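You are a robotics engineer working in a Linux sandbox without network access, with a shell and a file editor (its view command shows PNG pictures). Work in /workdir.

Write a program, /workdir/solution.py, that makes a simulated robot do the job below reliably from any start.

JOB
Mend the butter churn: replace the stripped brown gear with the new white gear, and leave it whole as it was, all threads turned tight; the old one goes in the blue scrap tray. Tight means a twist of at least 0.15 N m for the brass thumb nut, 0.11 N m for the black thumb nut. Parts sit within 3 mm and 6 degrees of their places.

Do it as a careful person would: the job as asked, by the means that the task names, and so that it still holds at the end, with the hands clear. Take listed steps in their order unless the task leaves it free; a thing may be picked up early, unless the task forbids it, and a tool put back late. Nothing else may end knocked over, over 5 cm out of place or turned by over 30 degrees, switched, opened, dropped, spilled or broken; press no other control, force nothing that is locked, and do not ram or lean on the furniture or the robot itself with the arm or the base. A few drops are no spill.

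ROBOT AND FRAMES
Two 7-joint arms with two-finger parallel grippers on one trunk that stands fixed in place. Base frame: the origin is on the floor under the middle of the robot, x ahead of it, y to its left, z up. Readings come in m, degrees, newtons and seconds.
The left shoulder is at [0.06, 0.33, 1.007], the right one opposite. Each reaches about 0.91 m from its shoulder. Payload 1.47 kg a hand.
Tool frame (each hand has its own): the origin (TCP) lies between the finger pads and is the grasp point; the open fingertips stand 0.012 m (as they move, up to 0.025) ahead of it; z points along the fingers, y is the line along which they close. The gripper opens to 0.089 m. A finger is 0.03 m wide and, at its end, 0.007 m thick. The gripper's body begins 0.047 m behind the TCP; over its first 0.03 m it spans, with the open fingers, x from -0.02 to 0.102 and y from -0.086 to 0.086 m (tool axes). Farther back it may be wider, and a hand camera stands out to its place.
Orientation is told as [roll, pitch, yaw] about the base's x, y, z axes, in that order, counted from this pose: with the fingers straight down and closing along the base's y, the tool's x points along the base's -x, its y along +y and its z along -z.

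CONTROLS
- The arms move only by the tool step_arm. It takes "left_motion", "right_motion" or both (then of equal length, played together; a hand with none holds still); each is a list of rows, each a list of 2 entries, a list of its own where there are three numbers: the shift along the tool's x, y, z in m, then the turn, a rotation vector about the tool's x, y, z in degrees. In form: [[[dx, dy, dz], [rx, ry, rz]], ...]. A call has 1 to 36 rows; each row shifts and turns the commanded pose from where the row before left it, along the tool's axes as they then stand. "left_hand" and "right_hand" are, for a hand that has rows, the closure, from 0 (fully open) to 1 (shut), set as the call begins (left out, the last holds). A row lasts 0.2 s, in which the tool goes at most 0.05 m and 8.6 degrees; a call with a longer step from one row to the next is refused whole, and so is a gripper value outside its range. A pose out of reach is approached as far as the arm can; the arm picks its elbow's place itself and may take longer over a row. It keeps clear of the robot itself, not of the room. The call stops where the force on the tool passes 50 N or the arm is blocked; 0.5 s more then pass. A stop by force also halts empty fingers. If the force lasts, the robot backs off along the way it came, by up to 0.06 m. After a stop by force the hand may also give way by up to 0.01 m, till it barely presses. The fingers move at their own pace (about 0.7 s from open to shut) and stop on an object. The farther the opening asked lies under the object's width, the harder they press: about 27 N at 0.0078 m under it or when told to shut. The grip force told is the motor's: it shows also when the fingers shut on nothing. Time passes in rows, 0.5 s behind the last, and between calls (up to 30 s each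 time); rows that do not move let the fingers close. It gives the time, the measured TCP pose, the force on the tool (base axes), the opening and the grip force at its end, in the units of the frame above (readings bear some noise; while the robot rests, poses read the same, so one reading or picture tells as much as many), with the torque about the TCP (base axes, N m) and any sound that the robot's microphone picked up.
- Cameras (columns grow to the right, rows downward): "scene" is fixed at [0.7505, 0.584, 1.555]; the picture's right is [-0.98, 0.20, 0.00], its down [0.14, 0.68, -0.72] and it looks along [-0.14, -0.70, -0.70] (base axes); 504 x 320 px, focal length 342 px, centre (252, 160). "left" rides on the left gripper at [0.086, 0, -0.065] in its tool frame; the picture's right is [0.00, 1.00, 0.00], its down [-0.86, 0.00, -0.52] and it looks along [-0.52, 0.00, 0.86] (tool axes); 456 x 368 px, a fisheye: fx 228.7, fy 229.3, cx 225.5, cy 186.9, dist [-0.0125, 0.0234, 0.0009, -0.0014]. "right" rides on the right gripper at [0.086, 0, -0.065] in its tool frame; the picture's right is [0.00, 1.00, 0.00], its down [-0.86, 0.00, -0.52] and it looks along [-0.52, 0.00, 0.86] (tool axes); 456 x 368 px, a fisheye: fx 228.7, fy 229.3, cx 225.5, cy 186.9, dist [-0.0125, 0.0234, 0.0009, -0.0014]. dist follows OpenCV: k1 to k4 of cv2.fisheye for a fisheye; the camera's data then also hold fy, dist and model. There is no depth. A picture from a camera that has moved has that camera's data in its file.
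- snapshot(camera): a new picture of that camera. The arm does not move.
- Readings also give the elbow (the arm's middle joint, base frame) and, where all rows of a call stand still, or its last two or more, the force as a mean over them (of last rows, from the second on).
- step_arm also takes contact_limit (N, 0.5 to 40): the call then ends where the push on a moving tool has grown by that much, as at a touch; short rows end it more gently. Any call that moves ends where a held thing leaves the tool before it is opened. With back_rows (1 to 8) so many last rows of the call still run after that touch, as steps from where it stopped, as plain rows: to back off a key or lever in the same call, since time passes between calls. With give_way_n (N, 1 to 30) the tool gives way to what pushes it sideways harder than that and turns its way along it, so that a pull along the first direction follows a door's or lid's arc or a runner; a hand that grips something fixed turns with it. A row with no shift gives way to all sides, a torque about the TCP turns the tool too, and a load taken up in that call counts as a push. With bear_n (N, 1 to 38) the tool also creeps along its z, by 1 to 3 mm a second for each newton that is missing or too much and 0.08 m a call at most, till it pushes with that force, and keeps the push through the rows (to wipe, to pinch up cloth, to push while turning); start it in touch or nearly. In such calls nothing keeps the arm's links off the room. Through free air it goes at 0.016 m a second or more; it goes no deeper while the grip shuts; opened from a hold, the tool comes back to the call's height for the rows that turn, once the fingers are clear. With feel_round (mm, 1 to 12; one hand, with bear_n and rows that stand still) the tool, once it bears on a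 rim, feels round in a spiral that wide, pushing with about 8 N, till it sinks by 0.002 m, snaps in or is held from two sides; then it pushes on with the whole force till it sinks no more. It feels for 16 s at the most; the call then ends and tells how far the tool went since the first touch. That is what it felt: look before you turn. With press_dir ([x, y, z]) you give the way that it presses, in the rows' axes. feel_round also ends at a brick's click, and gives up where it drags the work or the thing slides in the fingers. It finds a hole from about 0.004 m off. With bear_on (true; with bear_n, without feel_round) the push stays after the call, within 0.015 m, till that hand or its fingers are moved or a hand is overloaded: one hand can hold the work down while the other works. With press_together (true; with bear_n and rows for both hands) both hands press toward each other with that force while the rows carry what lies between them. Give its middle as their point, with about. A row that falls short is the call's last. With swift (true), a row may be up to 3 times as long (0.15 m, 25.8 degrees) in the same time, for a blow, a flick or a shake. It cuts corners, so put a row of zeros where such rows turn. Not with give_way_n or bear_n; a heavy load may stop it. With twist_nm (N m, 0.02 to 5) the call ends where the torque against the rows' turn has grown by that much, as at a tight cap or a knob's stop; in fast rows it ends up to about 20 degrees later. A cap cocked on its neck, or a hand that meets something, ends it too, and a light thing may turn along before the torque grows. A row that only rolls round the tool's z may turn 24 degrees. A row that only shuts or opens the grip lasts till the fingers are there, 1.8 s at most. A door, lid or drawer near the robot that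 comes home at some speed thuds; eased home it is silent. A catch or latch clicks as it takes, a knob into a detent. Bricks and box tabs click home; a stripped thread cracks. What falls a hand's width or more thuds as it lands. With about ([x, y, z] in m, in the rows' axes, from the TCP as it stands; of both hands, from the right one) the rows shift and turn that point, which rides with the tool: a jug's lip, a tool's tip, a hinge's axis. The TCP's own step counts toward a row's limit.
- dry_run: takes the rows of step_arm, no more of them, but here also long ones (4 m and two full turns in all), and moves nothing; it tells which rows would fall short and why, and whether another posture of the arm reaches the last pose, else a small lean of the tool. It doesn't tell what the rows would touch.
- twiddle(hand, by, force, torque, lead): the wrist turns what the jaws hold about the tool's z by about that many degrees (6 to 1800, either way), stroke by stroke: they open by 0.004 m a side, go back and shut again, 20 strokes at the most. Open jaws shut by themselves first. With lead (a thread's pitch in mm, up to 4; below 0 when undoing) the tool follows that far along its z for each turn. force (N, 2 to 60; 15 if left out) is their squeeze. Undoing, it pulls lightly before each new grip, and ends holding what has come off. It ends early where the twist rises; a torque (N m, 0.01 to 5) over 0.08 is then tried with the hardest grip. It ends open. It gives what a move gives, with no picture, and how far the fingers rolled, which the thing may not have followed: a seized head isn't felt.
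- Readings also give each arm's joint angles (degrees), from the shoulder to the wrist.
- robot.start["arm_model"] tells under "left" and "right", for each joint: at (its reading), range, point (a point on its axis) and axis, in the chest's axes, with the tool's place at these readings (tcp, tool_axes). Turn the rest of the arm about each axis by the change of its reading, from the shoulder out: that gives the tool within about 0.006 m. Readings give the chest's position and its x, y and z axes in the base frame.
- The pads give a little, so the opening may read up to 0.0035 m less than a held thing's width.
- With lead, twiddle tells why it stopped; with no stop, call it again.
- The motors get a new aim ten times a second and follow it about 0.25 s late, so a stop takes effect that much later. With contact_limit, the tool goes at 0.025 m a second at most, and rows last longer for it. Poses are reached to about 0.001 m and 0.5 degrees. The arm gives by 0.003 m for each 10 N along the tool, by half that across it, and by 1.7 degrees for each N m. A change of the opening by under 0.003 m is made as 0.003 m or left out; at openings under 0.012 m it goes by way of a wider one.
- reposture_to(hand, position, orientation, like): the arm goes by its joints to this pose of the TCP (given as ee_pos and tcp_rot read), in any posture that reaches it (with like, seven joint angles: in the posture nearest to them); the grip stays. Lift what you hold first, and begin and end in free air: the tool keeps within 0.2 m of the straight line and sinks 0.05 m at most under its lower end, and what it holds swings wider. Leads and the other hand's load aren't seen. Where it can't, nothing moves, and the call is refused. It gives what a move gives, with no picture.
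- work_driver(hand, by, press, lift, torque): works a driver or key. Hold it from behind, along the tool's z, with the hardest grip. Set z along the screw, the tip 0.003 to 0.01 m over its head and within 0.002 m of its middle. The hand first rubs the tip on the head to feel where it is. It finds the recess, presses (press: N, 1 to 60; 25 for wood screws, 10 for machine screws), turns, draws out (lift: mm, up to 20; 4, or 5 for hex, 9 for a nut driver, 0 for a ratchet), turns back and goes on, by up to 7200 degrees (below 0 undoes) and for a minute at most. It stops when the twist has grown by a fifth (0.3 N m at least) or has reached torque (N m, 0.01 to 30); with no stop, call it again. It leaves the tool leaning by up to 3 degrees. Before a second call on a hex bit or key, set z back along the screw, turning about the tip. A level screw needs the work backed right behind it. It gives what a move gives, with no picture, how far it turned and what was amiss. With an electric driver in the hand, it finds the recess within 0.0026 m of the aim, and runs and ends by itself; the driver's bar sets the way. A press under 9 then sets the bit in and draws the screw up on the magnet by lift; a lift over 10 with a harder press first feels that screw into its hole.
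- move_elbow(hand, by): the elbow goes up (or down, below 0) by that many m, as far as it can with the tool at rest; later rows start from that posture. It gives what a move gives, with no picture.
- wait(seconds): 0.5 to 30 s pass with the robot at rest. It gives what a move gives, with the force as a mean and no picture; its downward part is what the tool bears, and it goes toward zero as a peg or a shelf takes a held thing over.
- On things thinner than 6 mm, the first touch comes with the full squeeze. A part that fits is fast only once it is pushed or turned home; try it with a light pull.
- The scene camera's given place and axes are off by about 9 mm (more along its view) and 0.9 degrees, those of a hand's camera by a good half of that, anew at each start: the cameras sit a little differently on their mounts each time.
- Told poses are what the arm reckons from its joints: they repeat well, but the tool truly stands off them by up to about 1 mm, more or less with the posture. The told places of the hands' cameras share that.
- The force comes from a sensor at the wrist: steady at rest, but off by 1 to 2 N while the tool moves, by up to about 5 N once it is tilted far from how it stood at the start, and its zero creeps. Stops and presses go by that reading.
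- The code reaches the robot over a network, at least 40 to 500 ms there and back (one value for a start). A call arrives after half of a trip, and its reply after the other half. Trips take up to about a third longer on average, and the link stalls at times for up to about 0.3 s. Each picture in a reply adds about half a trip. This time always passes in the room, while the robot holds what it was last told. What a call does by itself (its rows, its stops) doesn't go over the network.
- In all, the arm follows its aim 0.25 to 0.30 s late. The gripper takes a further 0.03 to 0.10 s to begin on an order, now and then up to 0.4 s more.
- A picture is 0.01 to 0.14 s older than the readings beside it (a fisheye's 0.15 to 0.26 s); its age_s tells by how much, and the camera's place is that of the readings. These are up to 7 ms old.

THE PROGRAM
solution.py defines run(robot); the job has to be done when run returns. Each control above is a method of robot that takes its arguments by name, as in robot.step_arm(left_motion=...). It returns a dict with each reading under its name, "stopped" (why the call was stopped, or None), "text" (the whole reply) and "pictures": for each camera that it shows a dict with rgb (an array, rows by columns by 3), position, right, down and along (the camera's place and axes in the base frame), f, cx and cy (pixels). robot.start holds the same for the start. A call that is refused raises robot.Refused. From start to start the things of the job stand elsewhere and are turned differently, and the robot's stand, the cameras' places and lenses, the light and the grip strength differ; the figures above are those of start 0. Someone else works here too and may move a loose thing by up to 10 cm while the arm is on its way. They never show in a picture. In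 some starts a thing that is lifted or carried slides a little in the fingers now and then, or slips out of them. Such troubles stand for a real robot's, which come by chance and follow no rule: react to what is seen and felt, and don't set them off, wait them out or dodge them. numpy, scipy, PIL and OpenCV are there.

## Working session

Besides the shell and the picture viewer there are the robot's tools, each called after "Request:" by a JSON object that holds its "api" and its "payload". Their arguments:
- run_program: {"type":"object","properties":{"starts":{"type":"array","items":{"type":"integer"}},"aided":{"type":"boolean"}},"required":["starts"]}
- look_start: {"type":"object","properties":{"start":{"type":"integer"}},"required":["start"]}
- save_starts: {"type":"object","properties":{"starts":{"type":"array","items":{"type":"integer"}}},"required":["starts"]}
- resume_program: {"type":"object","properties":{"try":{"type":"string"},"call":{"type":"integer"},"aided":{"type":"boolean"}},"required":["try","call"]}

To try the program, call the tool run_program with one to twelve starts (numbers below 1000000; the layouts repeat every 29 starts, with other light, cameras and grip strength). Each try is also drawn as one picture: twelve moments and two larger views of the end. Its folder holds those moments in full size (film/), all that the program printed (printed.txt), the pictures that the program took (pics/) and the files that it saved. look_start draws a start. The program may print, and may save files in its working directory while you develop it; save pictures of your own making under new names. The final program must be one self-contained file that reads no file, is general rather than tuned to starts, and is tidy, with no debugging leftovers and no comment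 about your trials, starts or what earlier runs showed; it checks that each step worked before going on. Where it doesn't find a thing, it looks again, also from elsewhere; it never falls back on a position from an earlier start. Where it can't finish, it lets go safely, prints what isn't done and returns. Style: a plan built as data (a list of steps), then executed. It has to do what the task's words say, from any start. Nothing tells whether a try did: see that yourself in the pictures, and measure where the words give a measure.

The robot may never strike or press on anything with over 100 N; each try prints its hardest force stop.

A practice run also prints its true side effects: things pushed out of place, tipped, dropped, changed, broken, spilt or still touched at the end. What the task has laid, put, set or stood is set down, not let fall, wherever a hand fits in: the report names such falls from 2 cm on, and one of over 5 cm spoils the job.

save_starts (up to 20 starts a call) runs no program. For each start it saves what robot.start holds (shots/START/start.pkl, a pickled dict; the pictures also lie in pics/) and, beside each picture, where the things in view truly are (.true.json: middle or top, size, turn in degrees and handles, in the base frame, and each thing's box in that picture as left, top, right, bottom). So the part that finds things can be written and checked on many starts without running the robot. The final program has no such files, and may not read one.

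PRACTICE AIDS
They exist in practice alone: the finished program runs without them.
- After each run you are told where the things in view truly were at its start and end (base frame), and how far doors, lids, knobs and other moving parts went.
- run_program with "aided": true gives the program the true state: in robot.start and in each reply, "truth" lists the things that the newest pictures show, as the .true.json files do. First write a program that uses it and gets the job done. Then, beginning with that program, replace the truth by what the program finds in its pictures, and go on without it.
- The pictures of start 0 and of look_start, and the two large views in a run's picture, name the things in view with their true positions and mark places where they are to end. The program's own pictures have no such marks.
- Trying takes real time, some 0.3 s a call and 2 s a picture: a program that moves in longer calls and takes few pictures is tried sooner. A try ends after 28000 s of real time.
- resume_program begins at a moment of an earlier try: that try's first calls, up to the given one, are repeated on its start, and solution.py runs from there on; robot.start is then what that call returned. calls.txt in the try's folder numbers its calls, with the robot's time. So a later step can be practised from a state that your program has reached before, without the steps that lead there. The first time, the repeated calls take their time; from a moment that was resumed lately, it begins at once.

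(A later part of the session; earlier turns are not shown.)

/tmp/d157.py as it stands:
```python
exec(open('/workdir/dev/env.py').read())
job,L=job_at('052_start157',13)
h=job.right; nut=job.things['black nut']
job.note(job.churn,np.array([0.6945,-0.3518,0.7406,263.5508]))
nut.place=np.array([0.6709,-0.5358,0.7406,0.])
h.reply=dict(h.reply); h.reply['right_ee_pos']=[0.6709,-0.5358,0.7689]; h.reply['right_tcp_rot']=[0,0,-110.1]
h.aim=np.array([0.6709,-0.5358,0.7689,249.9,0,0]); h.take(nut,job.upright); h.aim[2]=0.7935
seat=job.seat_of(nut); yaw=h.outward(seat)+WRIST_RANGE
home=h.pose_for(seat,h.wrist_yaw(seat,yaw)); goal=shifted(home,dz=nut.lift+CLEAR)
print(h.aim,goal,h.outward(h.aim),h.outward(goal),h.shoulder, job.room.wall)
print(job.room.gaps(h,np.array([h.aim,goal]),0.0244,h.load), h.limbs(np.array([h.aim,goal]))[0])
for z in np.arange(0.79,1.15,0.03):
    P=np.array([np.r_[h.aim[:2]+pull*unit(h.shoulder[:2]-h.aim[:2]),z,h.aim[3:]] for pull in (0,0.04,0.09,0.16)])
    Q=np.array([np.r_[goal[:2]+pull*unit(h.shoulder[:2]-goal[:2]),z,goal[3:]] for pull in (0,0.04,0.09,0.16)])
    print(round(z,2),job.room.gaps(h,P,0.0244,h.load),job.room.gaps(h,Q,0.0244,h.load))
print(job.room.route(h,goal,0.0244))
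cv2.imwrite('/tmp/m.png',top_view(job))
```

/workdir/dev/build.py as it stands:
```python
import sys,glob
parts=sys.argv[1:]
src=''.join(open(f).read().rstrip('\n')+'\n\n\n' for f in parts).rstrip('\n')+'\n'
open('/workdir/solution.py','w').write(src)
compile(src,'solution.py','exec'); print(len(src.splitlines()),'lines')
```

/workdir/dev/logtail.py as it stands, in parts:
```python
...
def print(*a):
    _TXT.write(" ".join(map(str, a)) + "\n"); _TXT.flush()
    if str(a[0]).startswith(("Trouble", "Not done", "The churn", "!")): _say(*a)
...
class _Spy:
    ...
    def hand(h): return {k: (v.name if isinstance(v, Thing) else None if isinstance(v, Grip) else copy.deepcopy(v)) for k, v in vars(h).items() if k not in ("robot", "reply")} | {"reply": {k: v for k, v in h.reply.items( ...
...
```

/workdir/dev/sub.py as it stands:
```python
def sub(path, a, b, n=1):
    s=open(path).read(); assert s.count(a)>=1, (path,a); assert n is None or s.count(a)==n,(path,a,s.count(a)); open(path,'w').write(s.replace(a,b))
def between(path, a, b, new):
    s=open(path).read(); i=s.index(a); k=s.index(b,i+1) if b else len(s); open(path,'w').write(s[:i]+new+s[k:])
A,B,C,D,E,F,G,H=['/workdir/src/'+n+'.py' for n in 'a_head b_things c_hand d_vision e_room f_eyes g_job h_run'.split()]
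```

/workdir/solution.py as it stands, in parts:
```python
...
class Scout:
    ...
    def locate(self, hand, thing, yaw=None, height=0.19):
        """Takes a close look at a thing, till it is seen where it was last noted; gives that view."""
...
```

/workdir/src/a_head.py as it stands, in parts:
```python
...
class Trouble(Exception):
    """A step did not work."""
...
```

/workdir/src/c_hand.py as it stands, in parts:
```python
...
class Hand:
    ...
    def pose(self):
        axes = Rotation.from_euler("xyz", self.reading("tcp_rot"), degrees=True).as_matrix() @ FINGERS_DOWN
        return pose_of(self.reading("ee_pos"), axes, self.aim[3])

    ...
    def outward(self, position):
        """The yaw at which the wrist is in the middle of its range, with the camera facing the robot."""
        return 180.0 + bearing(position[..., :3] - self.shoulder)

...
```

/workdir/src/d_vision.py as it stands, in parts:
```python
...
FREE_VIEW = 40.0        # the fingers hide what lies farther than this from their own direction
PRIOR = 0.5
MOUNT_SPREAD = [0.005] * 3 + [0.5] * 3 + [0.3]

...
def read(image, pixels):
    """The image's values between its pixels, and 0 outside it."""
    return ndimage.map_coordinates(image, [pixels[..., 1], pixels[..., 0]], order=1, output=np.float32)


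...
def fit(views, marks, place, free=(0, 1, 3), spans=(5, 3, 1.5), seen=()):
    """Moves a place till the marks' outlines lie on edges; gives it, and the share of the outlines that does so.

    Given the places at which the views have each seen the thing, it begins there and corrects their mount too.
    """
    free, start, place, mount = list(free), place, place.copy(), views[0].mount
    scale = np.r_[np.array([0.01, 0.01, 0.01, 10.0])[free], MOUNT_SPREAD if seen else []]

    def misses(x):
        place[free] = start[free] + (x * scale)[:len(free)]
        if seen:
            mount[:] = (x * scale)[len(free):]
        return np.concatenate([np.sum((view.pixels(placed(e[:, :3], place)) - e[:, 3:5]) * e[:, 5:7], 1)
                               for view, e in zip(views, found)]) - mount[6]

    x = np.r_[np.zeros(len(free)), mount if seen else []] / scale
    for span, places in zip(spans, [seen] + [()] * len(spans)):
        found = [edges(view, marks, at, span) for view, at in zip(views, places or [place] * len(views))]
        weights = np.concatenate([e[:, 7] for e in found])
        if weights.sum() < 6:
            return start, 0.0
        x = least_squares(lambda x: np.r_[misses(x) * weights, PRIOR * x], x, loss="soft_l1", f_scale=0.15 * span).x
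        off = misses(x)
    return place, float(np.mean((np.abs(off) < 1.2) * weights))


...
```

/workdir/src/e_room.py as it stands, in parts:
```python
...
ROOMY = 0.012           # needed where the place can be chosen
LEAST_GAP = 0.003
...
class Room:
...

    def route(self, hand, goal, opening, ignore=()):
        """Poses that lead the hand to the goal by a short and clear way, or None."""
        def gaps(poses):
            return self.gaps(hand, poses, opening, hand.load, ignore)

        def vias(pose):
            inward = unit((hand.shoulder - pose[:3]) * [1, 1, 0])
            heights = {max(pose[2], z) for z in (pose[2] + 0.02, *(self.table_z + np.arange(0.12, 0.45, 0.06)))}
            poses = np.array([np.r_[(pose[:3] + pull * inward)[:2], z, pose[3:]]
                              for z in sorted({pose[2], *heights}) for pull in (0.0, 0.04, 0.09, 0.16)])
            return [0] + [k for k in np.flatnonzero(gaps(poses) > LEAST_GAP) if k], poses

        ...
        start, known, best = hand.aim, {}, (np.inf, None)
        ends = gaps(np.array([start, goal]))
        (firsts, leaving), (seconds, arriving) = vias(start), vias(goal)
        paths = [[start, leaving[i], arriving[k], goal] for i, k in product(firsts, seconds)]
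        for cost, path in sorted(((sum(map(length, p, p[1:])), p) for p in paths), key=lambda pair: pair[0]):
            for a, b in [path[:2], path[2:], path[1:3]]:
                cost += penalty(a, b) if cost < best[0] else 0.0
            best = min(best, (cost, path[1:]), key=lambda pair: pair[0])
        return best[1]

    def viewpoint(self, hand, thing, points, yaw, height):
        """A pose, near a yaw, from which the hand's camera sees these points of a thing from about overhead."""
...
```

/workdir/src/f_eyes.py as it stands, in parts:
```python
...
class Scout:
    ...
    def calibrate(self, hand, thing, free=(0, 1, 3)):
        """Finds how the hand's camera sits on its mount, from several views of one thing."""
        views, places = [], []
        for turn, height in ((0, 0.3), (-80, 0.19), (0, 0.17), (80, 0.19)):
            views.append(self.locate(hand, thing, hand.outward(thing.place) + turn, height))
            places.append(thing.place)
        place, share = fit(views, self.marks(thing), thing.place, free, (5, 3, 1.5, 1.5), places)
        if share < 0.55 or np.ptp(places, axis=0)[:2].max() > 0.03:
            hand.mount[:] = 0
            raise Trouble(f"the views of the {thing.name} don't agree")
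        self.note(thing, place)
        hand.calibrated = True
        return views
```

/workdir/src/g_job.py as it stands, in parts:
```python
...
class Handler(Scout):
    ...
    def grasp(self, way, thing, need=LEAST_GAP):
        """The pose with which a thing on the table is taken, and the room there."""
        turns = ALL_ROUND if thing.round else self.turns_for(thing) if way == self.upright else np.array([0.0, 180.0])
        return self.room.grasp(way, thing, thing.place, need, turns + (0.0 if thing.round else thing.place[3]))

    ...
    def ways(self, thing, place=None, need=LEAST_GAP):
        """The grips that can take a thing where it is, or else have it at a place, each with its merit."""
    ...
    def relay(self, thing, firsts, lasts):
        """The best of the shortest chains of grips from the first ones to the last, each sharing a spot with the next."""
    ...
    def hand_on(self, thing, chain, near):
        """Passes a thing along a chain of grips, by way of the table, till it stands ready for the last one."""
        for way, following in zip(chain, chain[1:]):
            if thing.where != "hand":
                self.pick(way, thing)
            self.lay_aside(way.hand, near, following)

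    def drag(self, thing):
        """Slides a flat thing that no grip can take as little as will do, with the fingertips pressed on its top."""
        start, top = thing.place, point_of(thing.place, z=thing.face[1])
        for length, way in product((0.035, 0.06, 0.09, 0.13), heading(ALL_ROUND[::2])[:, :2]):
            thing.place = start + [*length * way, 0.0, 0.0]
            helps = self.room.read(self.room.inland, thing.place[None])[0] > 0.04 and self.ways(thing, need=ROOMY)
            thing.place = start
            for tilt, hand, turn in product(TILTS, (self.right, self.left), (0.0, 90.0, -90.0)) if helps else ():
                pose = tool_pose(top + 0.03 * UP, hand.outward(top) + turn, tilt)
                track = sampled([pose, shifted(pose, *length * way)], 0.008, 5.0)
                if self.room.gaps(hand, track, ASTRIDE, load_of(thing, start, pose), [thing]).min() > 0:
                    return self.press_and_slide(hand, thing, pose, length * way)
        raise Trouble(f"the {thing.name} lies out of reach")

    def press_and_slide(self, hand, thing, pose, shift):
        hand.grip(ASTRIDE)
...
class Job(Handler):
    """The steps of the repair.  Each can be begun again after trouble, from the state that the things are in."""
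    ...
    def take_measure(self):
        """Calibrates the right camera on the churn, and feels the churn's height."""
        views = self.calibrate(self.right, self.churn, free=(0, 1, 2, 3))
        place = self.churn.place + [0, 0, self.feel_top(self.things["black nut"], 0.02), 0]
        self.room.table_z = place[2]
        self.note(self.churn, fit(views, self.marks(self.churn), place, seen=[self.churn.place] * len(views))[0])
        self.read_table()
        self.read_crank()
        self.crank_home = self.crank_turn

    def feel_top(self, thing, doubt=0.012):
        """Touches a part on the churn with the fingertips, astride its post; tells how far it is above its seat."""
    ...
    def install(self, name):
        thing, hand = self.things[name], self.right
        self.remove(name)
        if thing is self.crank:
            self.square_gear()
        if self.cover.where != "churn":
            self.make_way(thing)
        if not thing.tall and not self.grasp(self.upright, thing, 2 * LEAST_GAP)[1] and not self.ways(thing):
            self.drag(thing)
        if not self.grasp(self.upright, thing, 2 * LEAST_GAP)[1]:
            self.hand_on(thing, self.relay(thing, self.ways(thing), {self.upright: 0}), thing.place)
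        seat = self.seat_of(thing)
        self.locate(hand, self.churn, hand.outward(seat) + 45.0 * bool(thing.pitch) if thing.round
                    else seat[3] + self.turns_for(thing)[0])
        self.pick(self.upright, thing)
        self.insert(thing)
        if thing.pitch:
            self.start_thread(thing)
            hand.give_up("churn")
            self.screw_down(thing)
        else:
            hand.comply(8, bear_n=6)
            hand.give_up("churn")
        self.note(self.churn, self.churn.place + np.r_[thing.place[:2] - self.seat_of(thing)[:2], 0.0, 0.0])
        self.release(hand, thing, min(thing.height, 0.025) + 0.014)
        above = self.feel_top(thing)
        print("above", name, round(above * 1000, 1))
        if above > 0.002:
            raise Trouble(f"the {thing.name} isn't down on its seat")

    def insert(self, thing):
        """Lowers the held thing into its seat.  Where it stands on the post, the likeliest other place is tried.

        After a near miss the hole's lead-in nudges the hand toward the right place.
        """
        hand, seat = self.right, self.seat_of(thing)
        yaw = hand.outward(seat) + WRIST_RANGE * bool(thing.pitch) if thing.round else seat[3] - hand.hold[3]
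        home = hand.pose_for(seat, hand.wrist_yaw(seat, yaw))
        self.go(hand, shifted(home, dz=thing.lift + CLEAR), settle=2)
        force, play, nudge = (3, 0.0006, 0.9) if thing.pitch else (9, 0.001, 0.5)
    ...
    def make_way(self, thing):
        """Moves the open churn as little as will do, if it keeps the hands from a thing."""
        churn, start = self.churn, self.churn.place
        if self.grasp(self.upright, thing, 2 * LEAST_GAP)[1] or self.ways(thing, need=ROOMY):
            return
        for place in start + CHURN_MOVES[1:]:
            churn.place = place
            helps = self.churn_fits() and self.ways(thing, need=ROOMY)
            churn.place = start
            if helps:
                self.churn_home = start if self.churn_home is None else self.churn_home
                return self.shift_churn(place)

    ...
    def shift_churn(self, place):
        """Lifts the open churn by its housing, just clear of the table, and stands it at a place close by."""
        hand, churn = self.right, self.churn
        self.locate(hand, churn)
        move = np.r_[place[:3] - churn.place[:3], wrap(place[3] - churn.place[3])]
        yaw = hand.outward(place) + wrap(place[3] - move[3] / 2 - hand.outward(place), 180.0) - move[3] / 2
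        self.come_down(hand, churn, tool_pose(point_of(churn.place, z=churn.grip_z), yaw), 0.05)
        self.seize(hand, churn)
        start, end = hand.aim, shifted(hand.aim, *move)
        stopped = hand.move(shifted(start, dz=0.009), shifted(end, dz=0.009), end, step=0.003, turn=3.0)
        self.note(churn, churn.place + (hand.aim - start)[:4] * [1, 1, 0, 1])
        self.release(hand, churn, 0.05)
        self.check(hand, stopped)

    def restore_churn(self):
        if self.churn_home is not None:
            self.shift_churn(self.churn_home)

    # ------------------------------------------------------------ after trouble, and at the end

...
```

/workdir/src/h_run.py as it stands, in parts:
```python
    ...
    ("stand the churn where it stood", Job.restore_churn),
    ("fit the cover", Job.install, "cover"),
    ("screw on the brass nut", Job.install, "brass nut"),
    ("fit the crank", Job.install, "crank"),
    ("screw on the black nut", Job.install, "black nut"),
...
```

```bash
cd /workdir && python3 - <<'E'
exec(open('dev/sub.py').read())
sub(E,'''    def route(self, hand, goal, opening, ignore=()):
        """Poses that lead the hand to the goal by a short and clear way, or None."""
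''','''    def route(self, hand, goal, opening, ignore=(), rolling=False):
        """Poses that lead the hand to the goal by a short and clear way, or None.

        Where it can't leave or arrive at its own yaw, it does so rolling from or to the middle of the wrist's range.
        """
''')
sub(E,'''            poses = np.array([np.r_[(pose[:3] + pull * inward)[:2], z, pose[3:]]
                              for z in sorted({pose[2], *heights}) for pull in (0.0, 0.04, 0.09, 0.16)])
''','''            yaws = [pose[3], hand.outward(pose)] if rolling else [pose[3]]
            poses = np.array([np.r_[(pose[:3] + pull * inward)[:2], z, yaw, pose[4:]]
                              for yaw, z, pull in product(yaws, sorted({pose[2], *heights}), (0.0, 0.04, 0.09, 0.16))])
''')
sub(E,'''        return best[1]

    def viewpoint''','''        return best[1] if best[1] or rolling else self.route(hand, goal, opening, ignore, rolling=True)

    def viewpoint''')
sub(D,'PRIOR = 0.5\n','')
sub(D,'PRIOR * x','0.5 * x')
sub(F,'if share < 0.55 or np.ptp','if share < 0.7 or np.abs(hand.mount[:3]).max() > 0.025 or np.ptp')
sub(G,'self.feel_top(self.things["black nut"], 0.02)','self.feel_top(self.things["black nut"], 0.03)')
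E
grep -l -E "^   fit 0.(63|73|75) .*\[.*\] \[" runs/04[0-9]_start*/trace.txt runs/05*_start*/trace.txt; time python3 /tmp/d157.py | tail -2; grep -h -E "^   fit .*\[.*\] \[" runs/0[23]*_start*/trace.txt | awk '{print $2}' | sort -n | uniq -c | head
```

```text
runs/048_start140/trace.txt
runs/052_start167/trace.txt
1.12 [-0.0718  0.0286  0.0497  0.05  ] [-0.0428  0.05    0.05    0.05  ]
[array([  0.6709,  -0.5358,   1.0406, 161.3711,   0.    ,   0.    ]), array([  0.691 ,  -0.3831,   1.0349, 330.1796,   0.    ,   0.    ]), array([  0.691 ,  -0.3831,   1.0149, 330.1796,   0.    ,   0.    ])]
      9 0.89
     32 0.9
     46 0.91
     32 0.92
      7 0.93
      8 0.94
      4 0.95
      2 0.99
     27 1.0
real	0m1.687s
user	0m1.671s
sys	0m0.101s
```

```bash
cd /workdir && grep -n -E "^   fit .*\[.*\] \[|Trouble" runs/048_start140/trace.txt runs/052_start167/trace.txt | cut -c1-220 | head -20; grep -n -B14 -A3 -E "^   fit 0.(63|73|75) .*\[.*\] \[" runs/048_start140/trace.txt | cut -c1-200
```

```text
runs/048_start140/trace.txt:44:   fit 0.75 [  0.6647  -0.0506   0.7272 250.1425] [-0.0003 -0.0004  0.0184  0.3773  0.5303  0.0568  0.0608]
runs/048_start140/trace.txt:51:   fit 0.94 [  0.6637  -0.0525   0.7407 250.1465] [0.0005 0.0066 0.0079 0.1483 0.6196 0.0892 0.171 ]
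runs/048_start140/trace.txt:229:Trouble at 'take off the brass nut': the right hand has no clear way
runs/048_start140/trace.txt:235:Trouble at 'take off the brass nut': the right hand has no clear way
runs/048_start140/trace.txt:241:Trouble at 'take off the brass nut': the right hand has no clear way
runs/048_start140/trace.txt:247:Trouble at 'take off the brass nut': the right hand has no clear way
runs/048_start140/trace.txt:253:Trouble at 'take off the brass nut': the right hand has no clear way
runs/048_start140/trace.txt:259:Trouble at 'take off the brass nut': the right hand has no clear way
runs/048_start140/trace.txt:262:Trouble at 'set down what is held': the right hand was stopped: stopped in row 9 (right hand): the force on the tool passed its limit at 57 N (the readings are from after the stop); the co
runs/052_start167/trace.txt:44:   fit 0.73 [  0.6688  -0.0555   0.691  249.801 ] [-0.0049 -0.0268  0.0405 -0.4563  2.9616 -1.6861  0.1028]
runs/052_start167/trace.txt:51:   fit 0.63 [  0.6676  -0.058    0.713  248.2383] [-0.0014 -0.0149  0.0272 -0.2628  1.811  -0.4293  0.4527]
runs/052_start167/trace.txt:86:Trouble at 'take off the black nut': the right hand has missed the black nut
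runs/052_start167/trace.txt:107:Trouble at 'take off the black nut': the right hand has missed the black nut
runs/052_start167/trace.txt:128:Trouble at 'take off the black nut': the right hand has missed the black nut
runs/052_start167/trace.txt:149:Trouble at 'take off the black nut': the right hand has missed the black nut
runs/052_start167/trace.txt:170:Trouble at 'take off the black nut': the right hand has missed the black nut
runs/052_start167/trace.txt:191:Trouble at 'take off the black nut': the right hand has missed the black nut
30-   fit 0.68 [  0.6701  -0.0596   0.7486 249.7835] 
31-   note churn [  0.6701  -0.0596   0.7486 249.7835]
32-   elbow 0.084
33-#13 t32 r locate>go>move 13r {} p[ 0.6076 -0.0923  1.0707] r[   0.     0.3 -156.1] F[0.  0.4 0.1] T[-0.05  0.    0.  ] w0.0889 j3 24.8 
34-#14 snap 5 take_measure>calibrate>locate>snap [buttec [0.675 -0.022 0.855] -110 0] [whiteg [0.848 0.102 0.77] 49 0] [gearc [0.662 -0.059 0.917] -110 0] [churnc [0.643 -0.112 0.963] -110 3] [thumbn 
35-   search 0.91 [  0.6721  -0.0476   0.7486 249.7835]
36-   fit 0.75 [  0.6711  -0.047    0.7486 250.1185] 
37-   note churn [  0.6711  -0.047    0.7486 250.1185]
38-   elbow 0.064
39-#15 t37 r locate>go>move 14r {} p[ 0.6986 -0.1113  1.0489] r[ 11.8   1.8 -75.1] F[0.2 0.4 0.3] T[-0.05  0.04 -0.01] w0.0889 j3 37.5 
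40-#16 snap 6 take_measure>calibrate>locate>snap [buttec [0.675 -0.022 0.855] -110 0] [whiteg [0.848 0.102 0.77] 49 0] [gearc [0.662 -0.059 0.917] -110 0] [churnc [0.643 -0.112 0.963] -110 3] [thumbn 
41-   search 0.92 [  0.6591  -0.043    0.7486 250.1185]
42-   fit 0.69 [  0.6581  -0.0455   0.7486 250.0662] 
43-   note churn [  0.6581  -0.0455   0.7486 250.0662]
44:   fit 0.75 [  0.6647  -0.0506   0.7272 250.1425] [-0.0003 -0.0004  0.0184  0.3773  0.5303  0.0568  0.0608]
45-   note churn [  0.6647  -0.0506   0.7272 250.1425]
46-   elbow 0.063
47-#17 t40 r feel_top>go>move 5r {} p[ 0.6536 -0.0803  1.009 ] r[ -0.1  -0.1 -75.2] F[-0.1  0.2  0.2] T[-0.02 -0.02  0.  ] w0.0889 j3 35.8 
```

```bash
cd /workdir && python3 - <<'E'
exec(open('dev/sub.py').read())
sub(G,'''        """Slides a flat thing that no grip can take as little as will do, with the fingertips pressed on its top."""
''','''        """Slides a flat thing as little as will let a grip take it; tells whether that could be done."""
''')
sub(G,'''                    return self.press_and_slide(hand, thing, pose, length * way)
        raise Trouble(f"the {thing.name} lies out of reach")
''','''                    self.press_and_slide(hand, thing, pose, length * way)
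                    return True
        return False
''')
sub(G,'''        if self.cover.where != "churn":
            self.make_way(thing)
        if not thing.tall and not self.grasp(self.upright, thing, 2 * LEAST_GAP)[1] and not self.ways(thing):
            self.drag(thing)
        if not self.grasp(self.upright, thing, 2 * LEAST_GAP)[1]:
            self.hand_on(thing, self.relay(thing, self.ways(thing), {self.upright: 0}), thing.place)
''','''        self.bring_near(thing)
''')
sub(G,'''    def insert(self, thing):
''','''    def bring_near(self, thing):
        """Brings a part to where the upright right hand can take it."""
        def at_hand():
            return self.grasp(self.upright, thing, 2 * LEAST_GAP)[1]

        free = at_hand() or (self.ways(thing, need=ROOMY) if thing.tall else self.ways(thing) or self.drag(thing))
        if not free and self.cover.where != "churn":
            self.make_way(thing)
        if not at_hand():
            self.hand_on(thing, self.relay(thing, self.ways(thing), {self.upright: 0}), thing.place)

    def insert(self, thing):
''')
sub(G,'''        """Moves the open churn as little as will do, if it keeps the hands from a thing."""
        churn, start = self.churn, self.churn.place
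        if self.grasp(self.upright, thing, 2 * LEAST_GAP)[1] or self.ways(thing, need=ROOMY):
            return
''','''        """Moves the open churn as little as will do, if it is what keeps the hands from a thing."""
        churn, start = self.churn, self.churn.place
''')
sub(G,'''            self.shift_churn(self.churn_home)
''','''            self.shift_churn(self.churn_home)
            self.churn_home = None
''')
sub(G,'"""Lifts the open churn by its housing,','"""Lifts the churn by its housing,')
sub(H,'''    ("fit the cover", Job.install, "cover"),
''','''    ("fit the cover", Job.install, "cover"),
    ("stand the churn where it stood", Job.restore_churn),
''')
E
cat dev/resume.py; ls runs | tail -30
```

```text
"""usage: resume.py RUNDIR STEP [LAST] -> writes /tmp/res.py (tail), prints the call to resume at"""
import sys, pickle, base64, zlib, numpy as np
run, step = sys.argv[1], int(sys.argv[2]); last = int(sys.argv[3]) + 1 if len(sys.argv) > 3 else 99
n, state = pickle.load(open(f"/workdir/runs/{run}/ckpt.pkl", "rb"))[step]
start = pickle.load(open(f"/workdir/runs/{run}/log.pkl", "rb"))["start"]
for k in ("inland", "open"):
    if state["room"].get(k) is not None: state["room"][k] = state["room"][k].astype(np.float32)
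blob = base64.b64encode(zlib.compress(pickle.dumps((state, {k: start[k] for k in ("arm_model", "chest position")})))).decode()
open("/tmp/res.py", "w").write(f'''
import base64, zlib
_S, _START = pickle.loads(zlib.decompress(base64.b64decode("{blob}")))
_N0 = {n}
PLAN = PLAN[{step}:{last}]
_init2 = Scout.__init__
def _resuming(self, robot):
    robot.start = {{**_S["left"]["reply"], **_S["right"]["reply"], **robot.start, **_START}}
    _init2(self, robot)
    vars(self).update(_S["job"]); vars(self.room).update(_S["room"])
    for n, s in _S["things"].items():
        for k in ("where", "place"): setattr(self.things[n], k, s[k])
    for side in ("left", "right"):
        h = getattr(self, side); vars(h).update(_S[side]); h.held = h.held and self.things[h.held]
Scout.__init__ = _resuming
''')
print("resume at call", n)
043_start93
044_start93
045_start93
046_start2
047_start2
048_start117
048_start120
048_start122
048_start124
048_start126
048_start131
048_start133
048_start136
048_start139
048_start140
049_start131
050_start131
051_start131
052_start146
052_start148
052_start150
052_start152
052_start157
052_start164
052_start166
052_start167
052_start169
052_start170
052_start172
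052_start173
```

```bash
cd /workdir && python3 dev/resume.py 052_start146 11 11 && cat >> /tmp/res.py <<'E'
def _t(job):
    home=job.churn.place.copy(); job.locate(job.right, job.churn); print("! home", job.churn.place)
    job.shift_churn(home+[-0.04,0.05,0,30]); job.locate(job.right, job.churn); print("! moved", job.churn.place, job.feel_top(job.cover))
    job.shift_churn(home); job.locate(job.right, job.churn); print("! back", job.churn.place, job.feel_top(job.cover))
PLAN=[("test",_t)]
E
python3 dev/build.py src/*.py dev/logtail.py /tmp/res.py; grep -c . solution.py; grep -n "== step 1[01]" runs/052_start146/trace.txt; ls runs/052_start146
```

```text
resume at call 237
1787 lines
1516
357:== step 10 install ('cover',)
388:== step 11 install ('brass nut',)
calls.txt
ckpt.pkl
film
film.png
log.pkl
pics
printed.txt
solution.py
trace.txt
```

Request:
{"api": "resume_program", "payload": {"try": "052_start146", "call": 237, "aided": true}}

```text
start 146: the program ran to its end; ended at 874 s after 155 calls; force stops 0; side effects: none; picture: runs/053_start146/film.png
truly, at the start (base frame, m): butter churn middle [0.711, -0.173, 0.855], turned -106.0 degrees; new white gear middle [0.797, 0.103, 0.77], turned -151.0 degrees; gear cover middle [0.7, -0.211, 0.917], turned -106.0 degrees; churn crank middle [0.684, -0.265, 0.963], turned -106.0 degrees; brass thumb nut middle [0.71, -0.175, 0.929], turned -106.0 degrees; black thumb nut middle [0.693, -0.235, 0.969], turned -106.0 degrees; stripped brown gear middle [0.693, -0.235, 0.93], turned -106.0 degrees; churn scrap top [0.674, 0.277, 0.744], turned -86.0 degrees
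truly, at the end (base frame, m): butter churn middle [0.652, -0.128, 0.855], turned -70.0 degrees; new white gear middle [0.674, -0.188, 0.93], turned -34.0 degrees; gear cover middle [0.665, -0.164, 0.917], turned -70.0 degrees; churn crank middle [0.719, -0.339, 0.762], turned 150.0 degrees; brass thumb nut middle [0.617, -0.018, 0.747], turned 112.0 degrees; black thumb nut middle [0.611, -0.355, 0.748], turned 98.0 degrees; stripped brown gear middle [0.674, 0.277, 0.774], turned -23.0 degrees; churn scrap top [0.674, 0.277, 0.744], turned -86.0 degrees
! home [  0.7023  -0.2039   0.7401 256.0568]
Trouble at 'test': the right hand has no clear way
! home [  0.662   -0.1546   0.7401 286.2428]
! moved [  0.6234  -0.1036   0.7401 316.4279] 0.027099999999999902
Trouble at 'test': the right hand has no clear way
! home [  0.6617  -0.1537   0.7401 287.0814]
! moved [  0.6216  -0.1034   0.7401 317.755 ] 0.015499999999999958
Trouble at 'test': the right hand has no clear way
! home [  0.6616  -0.1559   0.7401 288.3576]
! moved [  0.6211  -0.1063   0.7401 318.9909] 0.026499999999999968
Trouble at 'test': the right hand has no clear way
! home [  0.6628  -0.1564   0.7401 289.2453]
! moved [  0.6228  -0.1078   0.7401 320.1509] 0.0260999999999999
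Trouble at 'test': the right hand has no clear way
! home [  0.6629  -0.1575   0.7401 289.9231]
! moved [  0.6236  -0.1082   0.7401 320.1086] 0.026499999999999968
Trouble at 'test': the right hand has no clear way
Not done: test
```

```bash
cd /workdir && head -75 runs/053_start146/trace.txt | cut -c1-230
```

```text
   elbow 0.074
#238 t558 r locate>go>move 14r {} p[ 0.6259 -0.2255  1.0421] r[   0.1   -0.2 -168.9] F[0.1 0.1 0.3] T[-0.01  0.02 -0.02] w0.0119 j3 2.7 
#239 snap 0 attempt>locate>snap [buttec [0.71 -0.173 0.855] -106 0] [whiteg [0.693 -0.235 0.93] -173 0] [gearc [0.7 -0.211 0.917] -105 0] [churnc [0.719 -0.339 0.762] 150 0] [thumbn [0.626 -0.039 0.747] 124 0] [thumbn [0.611 -0.35
   search 0.81 [  0.7018  -0.2048   0.7401 255.4156]
   fit 1.0 [  0.7023  -0.2039   0.7401 256.0568] 
   note churn [  0.7023  -0.2039   0.7401 256.0568]
! home [  0.7023  -0.2039   0.7401 256.0568]
   elbow 0.074
#240 t560 r locate>go>move 4r {} p[ 0.6268 -0.225   1.0422] r[   0.1   -0.1 -168.9] F[ 0.4 -0.3  0.3] T[0.05 0.05 0.  ] w0.0119 j3 2.7 
#241 snap 1 attempt>shift_churn>locate>snap [buttec [0.71 -0.173 0.855] -106 0] [whiteg [0.693 -0.235 0.93] -173 0] [gearc [0.7 -0.211 0.917] -105 0] [churnc [0.719 -0.339 0.762] 150 0] [thumbn [0.626 -0.039 0.747] 124 0] [thumbn 
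   search 0.81 [  0.7023  -0.2039   0.7401 256.0568]
   fit 1.0 [  0.7023  -0.204    0.7401 256.0069] 
   note churn [  0.7023  -0.204    0.7401 256.0069]
   elbow 0.074
#242 t564 r come_down>go>move 12r {'right_hand': 0.05405405405405406} p[ 0.7022 -0.2036  0.9742] r[  -0.1    0.1 -103.9] F[-0.3 -0.4  0. ] T[ 0.06 -0.05  0.  ] w0.084 j3 11.8 
#243 t567 r shift_churn>come_down>move 11r {'contact_limit': 5} p[ 0.7026 -0.2039  0.9238] r[  -0.1    0.1 -103.9] F[ 0.2 -0.2  0.3] T[ 0.04  0.03 -0.01] w0.084 j3 11.8 
#244 t569 r shift_churn>seize>comply 6r {'give_way_n': 1, 'right_hand': 1.0} p[ 0.7022 -0.2039  0.924 ] r[  -0.1    0.  -104.4] F[ 0.2 -0.2  0.2] T[-0.01  0.01  0.  ] w0.0581 j3 11.7 
#245 t576 r attempt>shift_churn>move 30r {} p[ 0.6618 -0.1544  0.9243] r[ -0.2   0.1 -75.1] F[ -0.3   0.1 -11.7] T[ 0.02 -0.06  0.  ] w0.0581 j3 18.1 
   note churn [  0.6619  -0.1547   0.7401 285.4069]
#246 t577 r shift_churn>release>grip 1r {'right_hand': 0.05405405405405406} p[ 0.6619 -0.1545  0.9247] r[ -0.2   0.1 -75.1] F[-0.2  0.1  0.2] T[-0.02 -0.03 -0.01] w0.0836 j3 18.1 
#247 t578 r shift_churn>release>move 2r {} p[ 0.6619 -0.154   0.9736] r[ -0.2   0.2 -75.1] F[-0.2 -0.1  0.1] T[ 0.02 -0.03 -0.01] w0.0836 j3 18.4 
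   elbow 0.076
#248 t582 r locate>go>move 15r {} p[ 0.5806 -0.1845  1.0426] r[   0.1    0.  -163.7] F[-0.2  0.1  0.3] T[-0.01 -0.04 -0.01] w0.0836 j3 7.7 
#249 snap 2 attempt>locate>snap [buttec [0.653 -0.124 0.855] -75 0] [whiteg [0.67 -0.185 0.93] -142 0] [gearc [0.664 -0.162 0.917] -75 0] [churnc [0.719 -0.339 0.762] 150 0] [thumbn [0.626 -0.039 0.747] 124 0] [thumbn [0.611 -0.35
   search 0.81 [  0.6619  -0.1547   0.7401 285.4069]
   fit 1.0 [  0.662   -0.1546   0.7401 286.2858] 
   note churn [  0.662   -0.1546   0.7401 286.2858]
#250 t584 r go>feel>move 3r {'contact_limit': 5} p[ 0.581  -0.1845  1.0573] r[   0.1    0.1 -163.7] F[0.2 0.1 0.3] T[-0.02  0.03 -0.02] w0.0836 j3 7.7 
Trouble at 'test': the right hand has no clear way
   elbow 0.076
#251 t586 r locate>go>move 4r {} p[ 0.5807 -0.1844  1.0423] r[   0.1    0.  -163.7] F[0.1 0.  0.6] T[-0.01  0.   -0.01] w0.0836 j3 7.7 
#252 snap 3 attempt>locate>snap [buttec [0.653 -0.124 0.855] -75 0] [whiteg [0.67 -0.185 0.93] -142 0] [gearc [0.664 -0.162 0.917] -75 0] [churnc [0.719 -0.339 0.762] 150 0] [thumbn [0.626 -0.039 0.747] 124 0] [thumbn [0.611 -0.35
   search 0.81 [  0.662   -0.1546   0.7401 286.2858]
   fit 1.0 [  0.662   -0.1546   0.7401 286.2428] 
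   note churn [  0.662   -0.1546   0.7401 286.2428]
! home [  0.662   -0.1546   0.7401 286.2428]
   elbow 0.076
#253 t587 r locate>go>move 4r {} p[ 0.5808 -0.1844  1.0424] r[   0.1    0.  -163.7] F[ 0.1 -0.2  0.3] T[0.03 0.   0.  ] w0.0836 j3 7.7 
#254 snap 4 attempt>shift_churn>locate>snap [buttec [0.653 -0.124 0.855] -75 0] [whiteg [0.67 -0.185 0.93] -142 0] [gearc [0.664 -0.162 0.917] -75 0] [churnc [0.719 -0.339 0.762] 150 0] [thumbn [0.626 -0.039 0.747] 124 0] [thumbn 
   search 0.81 [  0.662   -0.1546   0.7401 286.2428]
   fit 1.0 [  0.6621  -0.1546   0.7401 286.2399] 
   note churn [  0.6621  -0.1546   0.7401 286.2399]
   elbow 0.076
#255 t591 r come_down>go>move 15r {'right_hand': 0.05405405405405406} p[ 0.6629 -0.1543  0.974 ] r[  0.1  -0.1 106.1] F[-0.1 -0.2  0.5] T[ 0.04 -0.02 -0.01] w0.0836 j3 -3.6 
#256 t594 r shift_churn>come_down>move 11r {'contact_limit': 5} p[ 0.662  -0.1544  0.9242] r[  0.1  -0.1 106.2] F[-0.2 -0.1  0.5] T[ 0.02 -0.04 -0.01] w0.0836 j3 -3.6 
#257 t596 r shift_churn>seize>comply 6r {'give_way_n': 1, 'right_hand': 1.0} p[ 0.6616 -0.1548  0.9246] r[  0.3  -0.1 105.3] F[ 0.  -0.2  0.2] T[ 0.01 -0.02 -0.03] w0.0581 j3 -3.7 
#258 t603 r attempt>shift_churn>move 30r {} p[ 0.6225 -0.104   0.9248] r[  0.1  -0.3 135. ] F[ -0.3   0.6 -10.7] T[ 0.02  0.06 -0.02] w0.0581 j3 2.1 
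   note churn [  0.6221  -0.1045   0.7401 316.2399]
#259 t604 r shift_churn>release>grip 1r {'right_hand': 0.05405405405405406} p[ 0.6221 -0.1042  0.9251] r[ -0.1  -0.1 135.4] F[0.2 0.  0.1] T[ 0.01  0.02 -0.01] w0.0836 j3 2.1 
#260 t605 r shift_churn>release>move 2r {} p[ 0.6221 -0.1042  0.9743] r[ -0.1  -0.1 135.4] F[0.2 0.1 0.1] T[-0.01  0.02 -0.01] w0.0836 j3 2.1 
   elbow 0.086
#261 t608 r locate>go>move 12r {} p[ 0.5562 -0.1366  1.0416] r[   0.     0.2 -158.1] F[-0.1  0.1  0.1] T[-0.02 -0.02 -0.01] w0.0836 j3 9.8 
#262 snap 5 attempt>locate>snap [buttec [0.6 -0.081 0.855] -45 0] [whiteg [0.645 -0.126 0.93] -112 0] [gearc [0.628 -0.109 0.917] -45 0] [churnc [0.719 -0.339 0.762] 150 0] [thumbn [0.618 -0.023 0.747] 114 0] [thumbn [0.611 -0.355
   search 0.81 [  0.6241  -0.1045   0.7401 316.2399]
   fit 1.0 [  0.6234  -0.1036   0.7401 316.4279] 
   note churn [  0.6234  -0.1036   0.7401 316.4279]
   elbow 0.086
#263 t611 r feel_top>go>move 7r {} p[ 0.6199 -0.1004  0.9587] r[   0.     0.2 -158.1] F[ 0.1 -0.5  0.1] T[ 0.04  0.01 -0.01] w0.084 j3 9.7 
#264 t613 r attempt>feel_top>grip 1r {'right_hand': 0.8648648648648649} p[ 0.6268 -0.1084  0.9747] r[   1.6    2.  -158.7] F[  2.4 -10.5  17.6] T[-0.42 -0.4  -0.12] w0.0178 j3 9.0 
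#265 t614 r feel_top>feel>move 17r {'contact_limit': 2.5} p[ 0.6283 -0.1121  0.9741] r[   1.9    2.  -159.5] F[ 1.2 -3.8 -0.3] T[-0.16 -0.01 -0.07] w0.015 j3 8.7 stopped in row 4 (right hand): the force on the tool changed by as m
#266 t615 r attempt>feel_top>move 1r {} p[ 0.6269 -0.1049  0.9753] r[   1.3    1.9 -158.8] F[ 5.2 -9.  17.1] T[-0.52 -0.54 -0.16] w0.0157 j3 9.1 
! moved [  0.6234  -0.1036   0.7401 316.4279] 0.027099999999999902
#267 t616 r locate>go>grip 1r {'right_hand': 0.597972972972973} p[ 0.6253 -0.1028  0.9712] r[   0.7    1.5 -158.4] F[ 4.3 -6.5 12.6] T[-0.3  -0.39 -0.09] w0.0371 j3 9.3 
   elbow 0.086
#268 t618 r locate>go>move 6r {} p[ 0.553  -0.1303  1.0281] r[  -1.8   -2.  -157. ] F[ 0.  -0.1  0.5] T[ 0.02 -0.01  0.  ] w0.0357 j3 10.4 
#269 snap 6 attempt>shift_churn>locate>snap [buttec [0.606 -0.081 0.855] -34 0] [whiteg [0.659 -0.117 0.93] -125 0] [gearc [0.639 -0.103 0.917] -35 0] [churnc [0.719 -0.339 0.762] 150 0] [thumbn [0.617 -0.018 0.747] 112 0] [thumbn
   search 0.75 [  0.6334  -0.0996   0.7401 323.9279]
   fit 1.0 [  0.6334  -0.0982   0.7401 326.0304] 
   note churn [  0.6334  -0.0982   0.7401 326.0304]
   elbow 0.088
#270 t622 r come_down>go>move 11r {'right_hand': 0.05405405405405406} p[ 0.634  -0.0978  0.9743] r[  0.2  -0.2 145.9] F[-0.2 -0.1  0.2] T[ 0.02 -0.03  0.  ] w0.084 j3 3.0 
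#271 t625 r shift_churn>come_down>move 12r {'contact_limit': 5} p[ 0.6336 -0.0985  0.9247] r[  0.    0.4 146. ] F[ 0.  -0.1  0. ] T[ 0.   -0.01  0.  ] w0.084 j3 2.7 
#272 t627 r shift_churn>seize>comply 6r {'give_way_n': 1, 'right_hand': 1.0} p[ 0.6332 -0.0992  0.9249] r[  0.    0.4 145.9] F[0.  0.1 0.5] T[-0.02  0.01 -0.01] w0.0581 j3 2.7 
#273 t634 r attempt>shift_churn>move 30r {} p[ 0.6618 -0.1549  0.9251] r[  0.2   0.1 106.5] F[ -0.7   0.2 -10.3] T[-0.08 -0.03 -0.02] w0.0581 j3 -4.9 
   note churn [  0.662   -0.1546   0.7401 286.3304]
```

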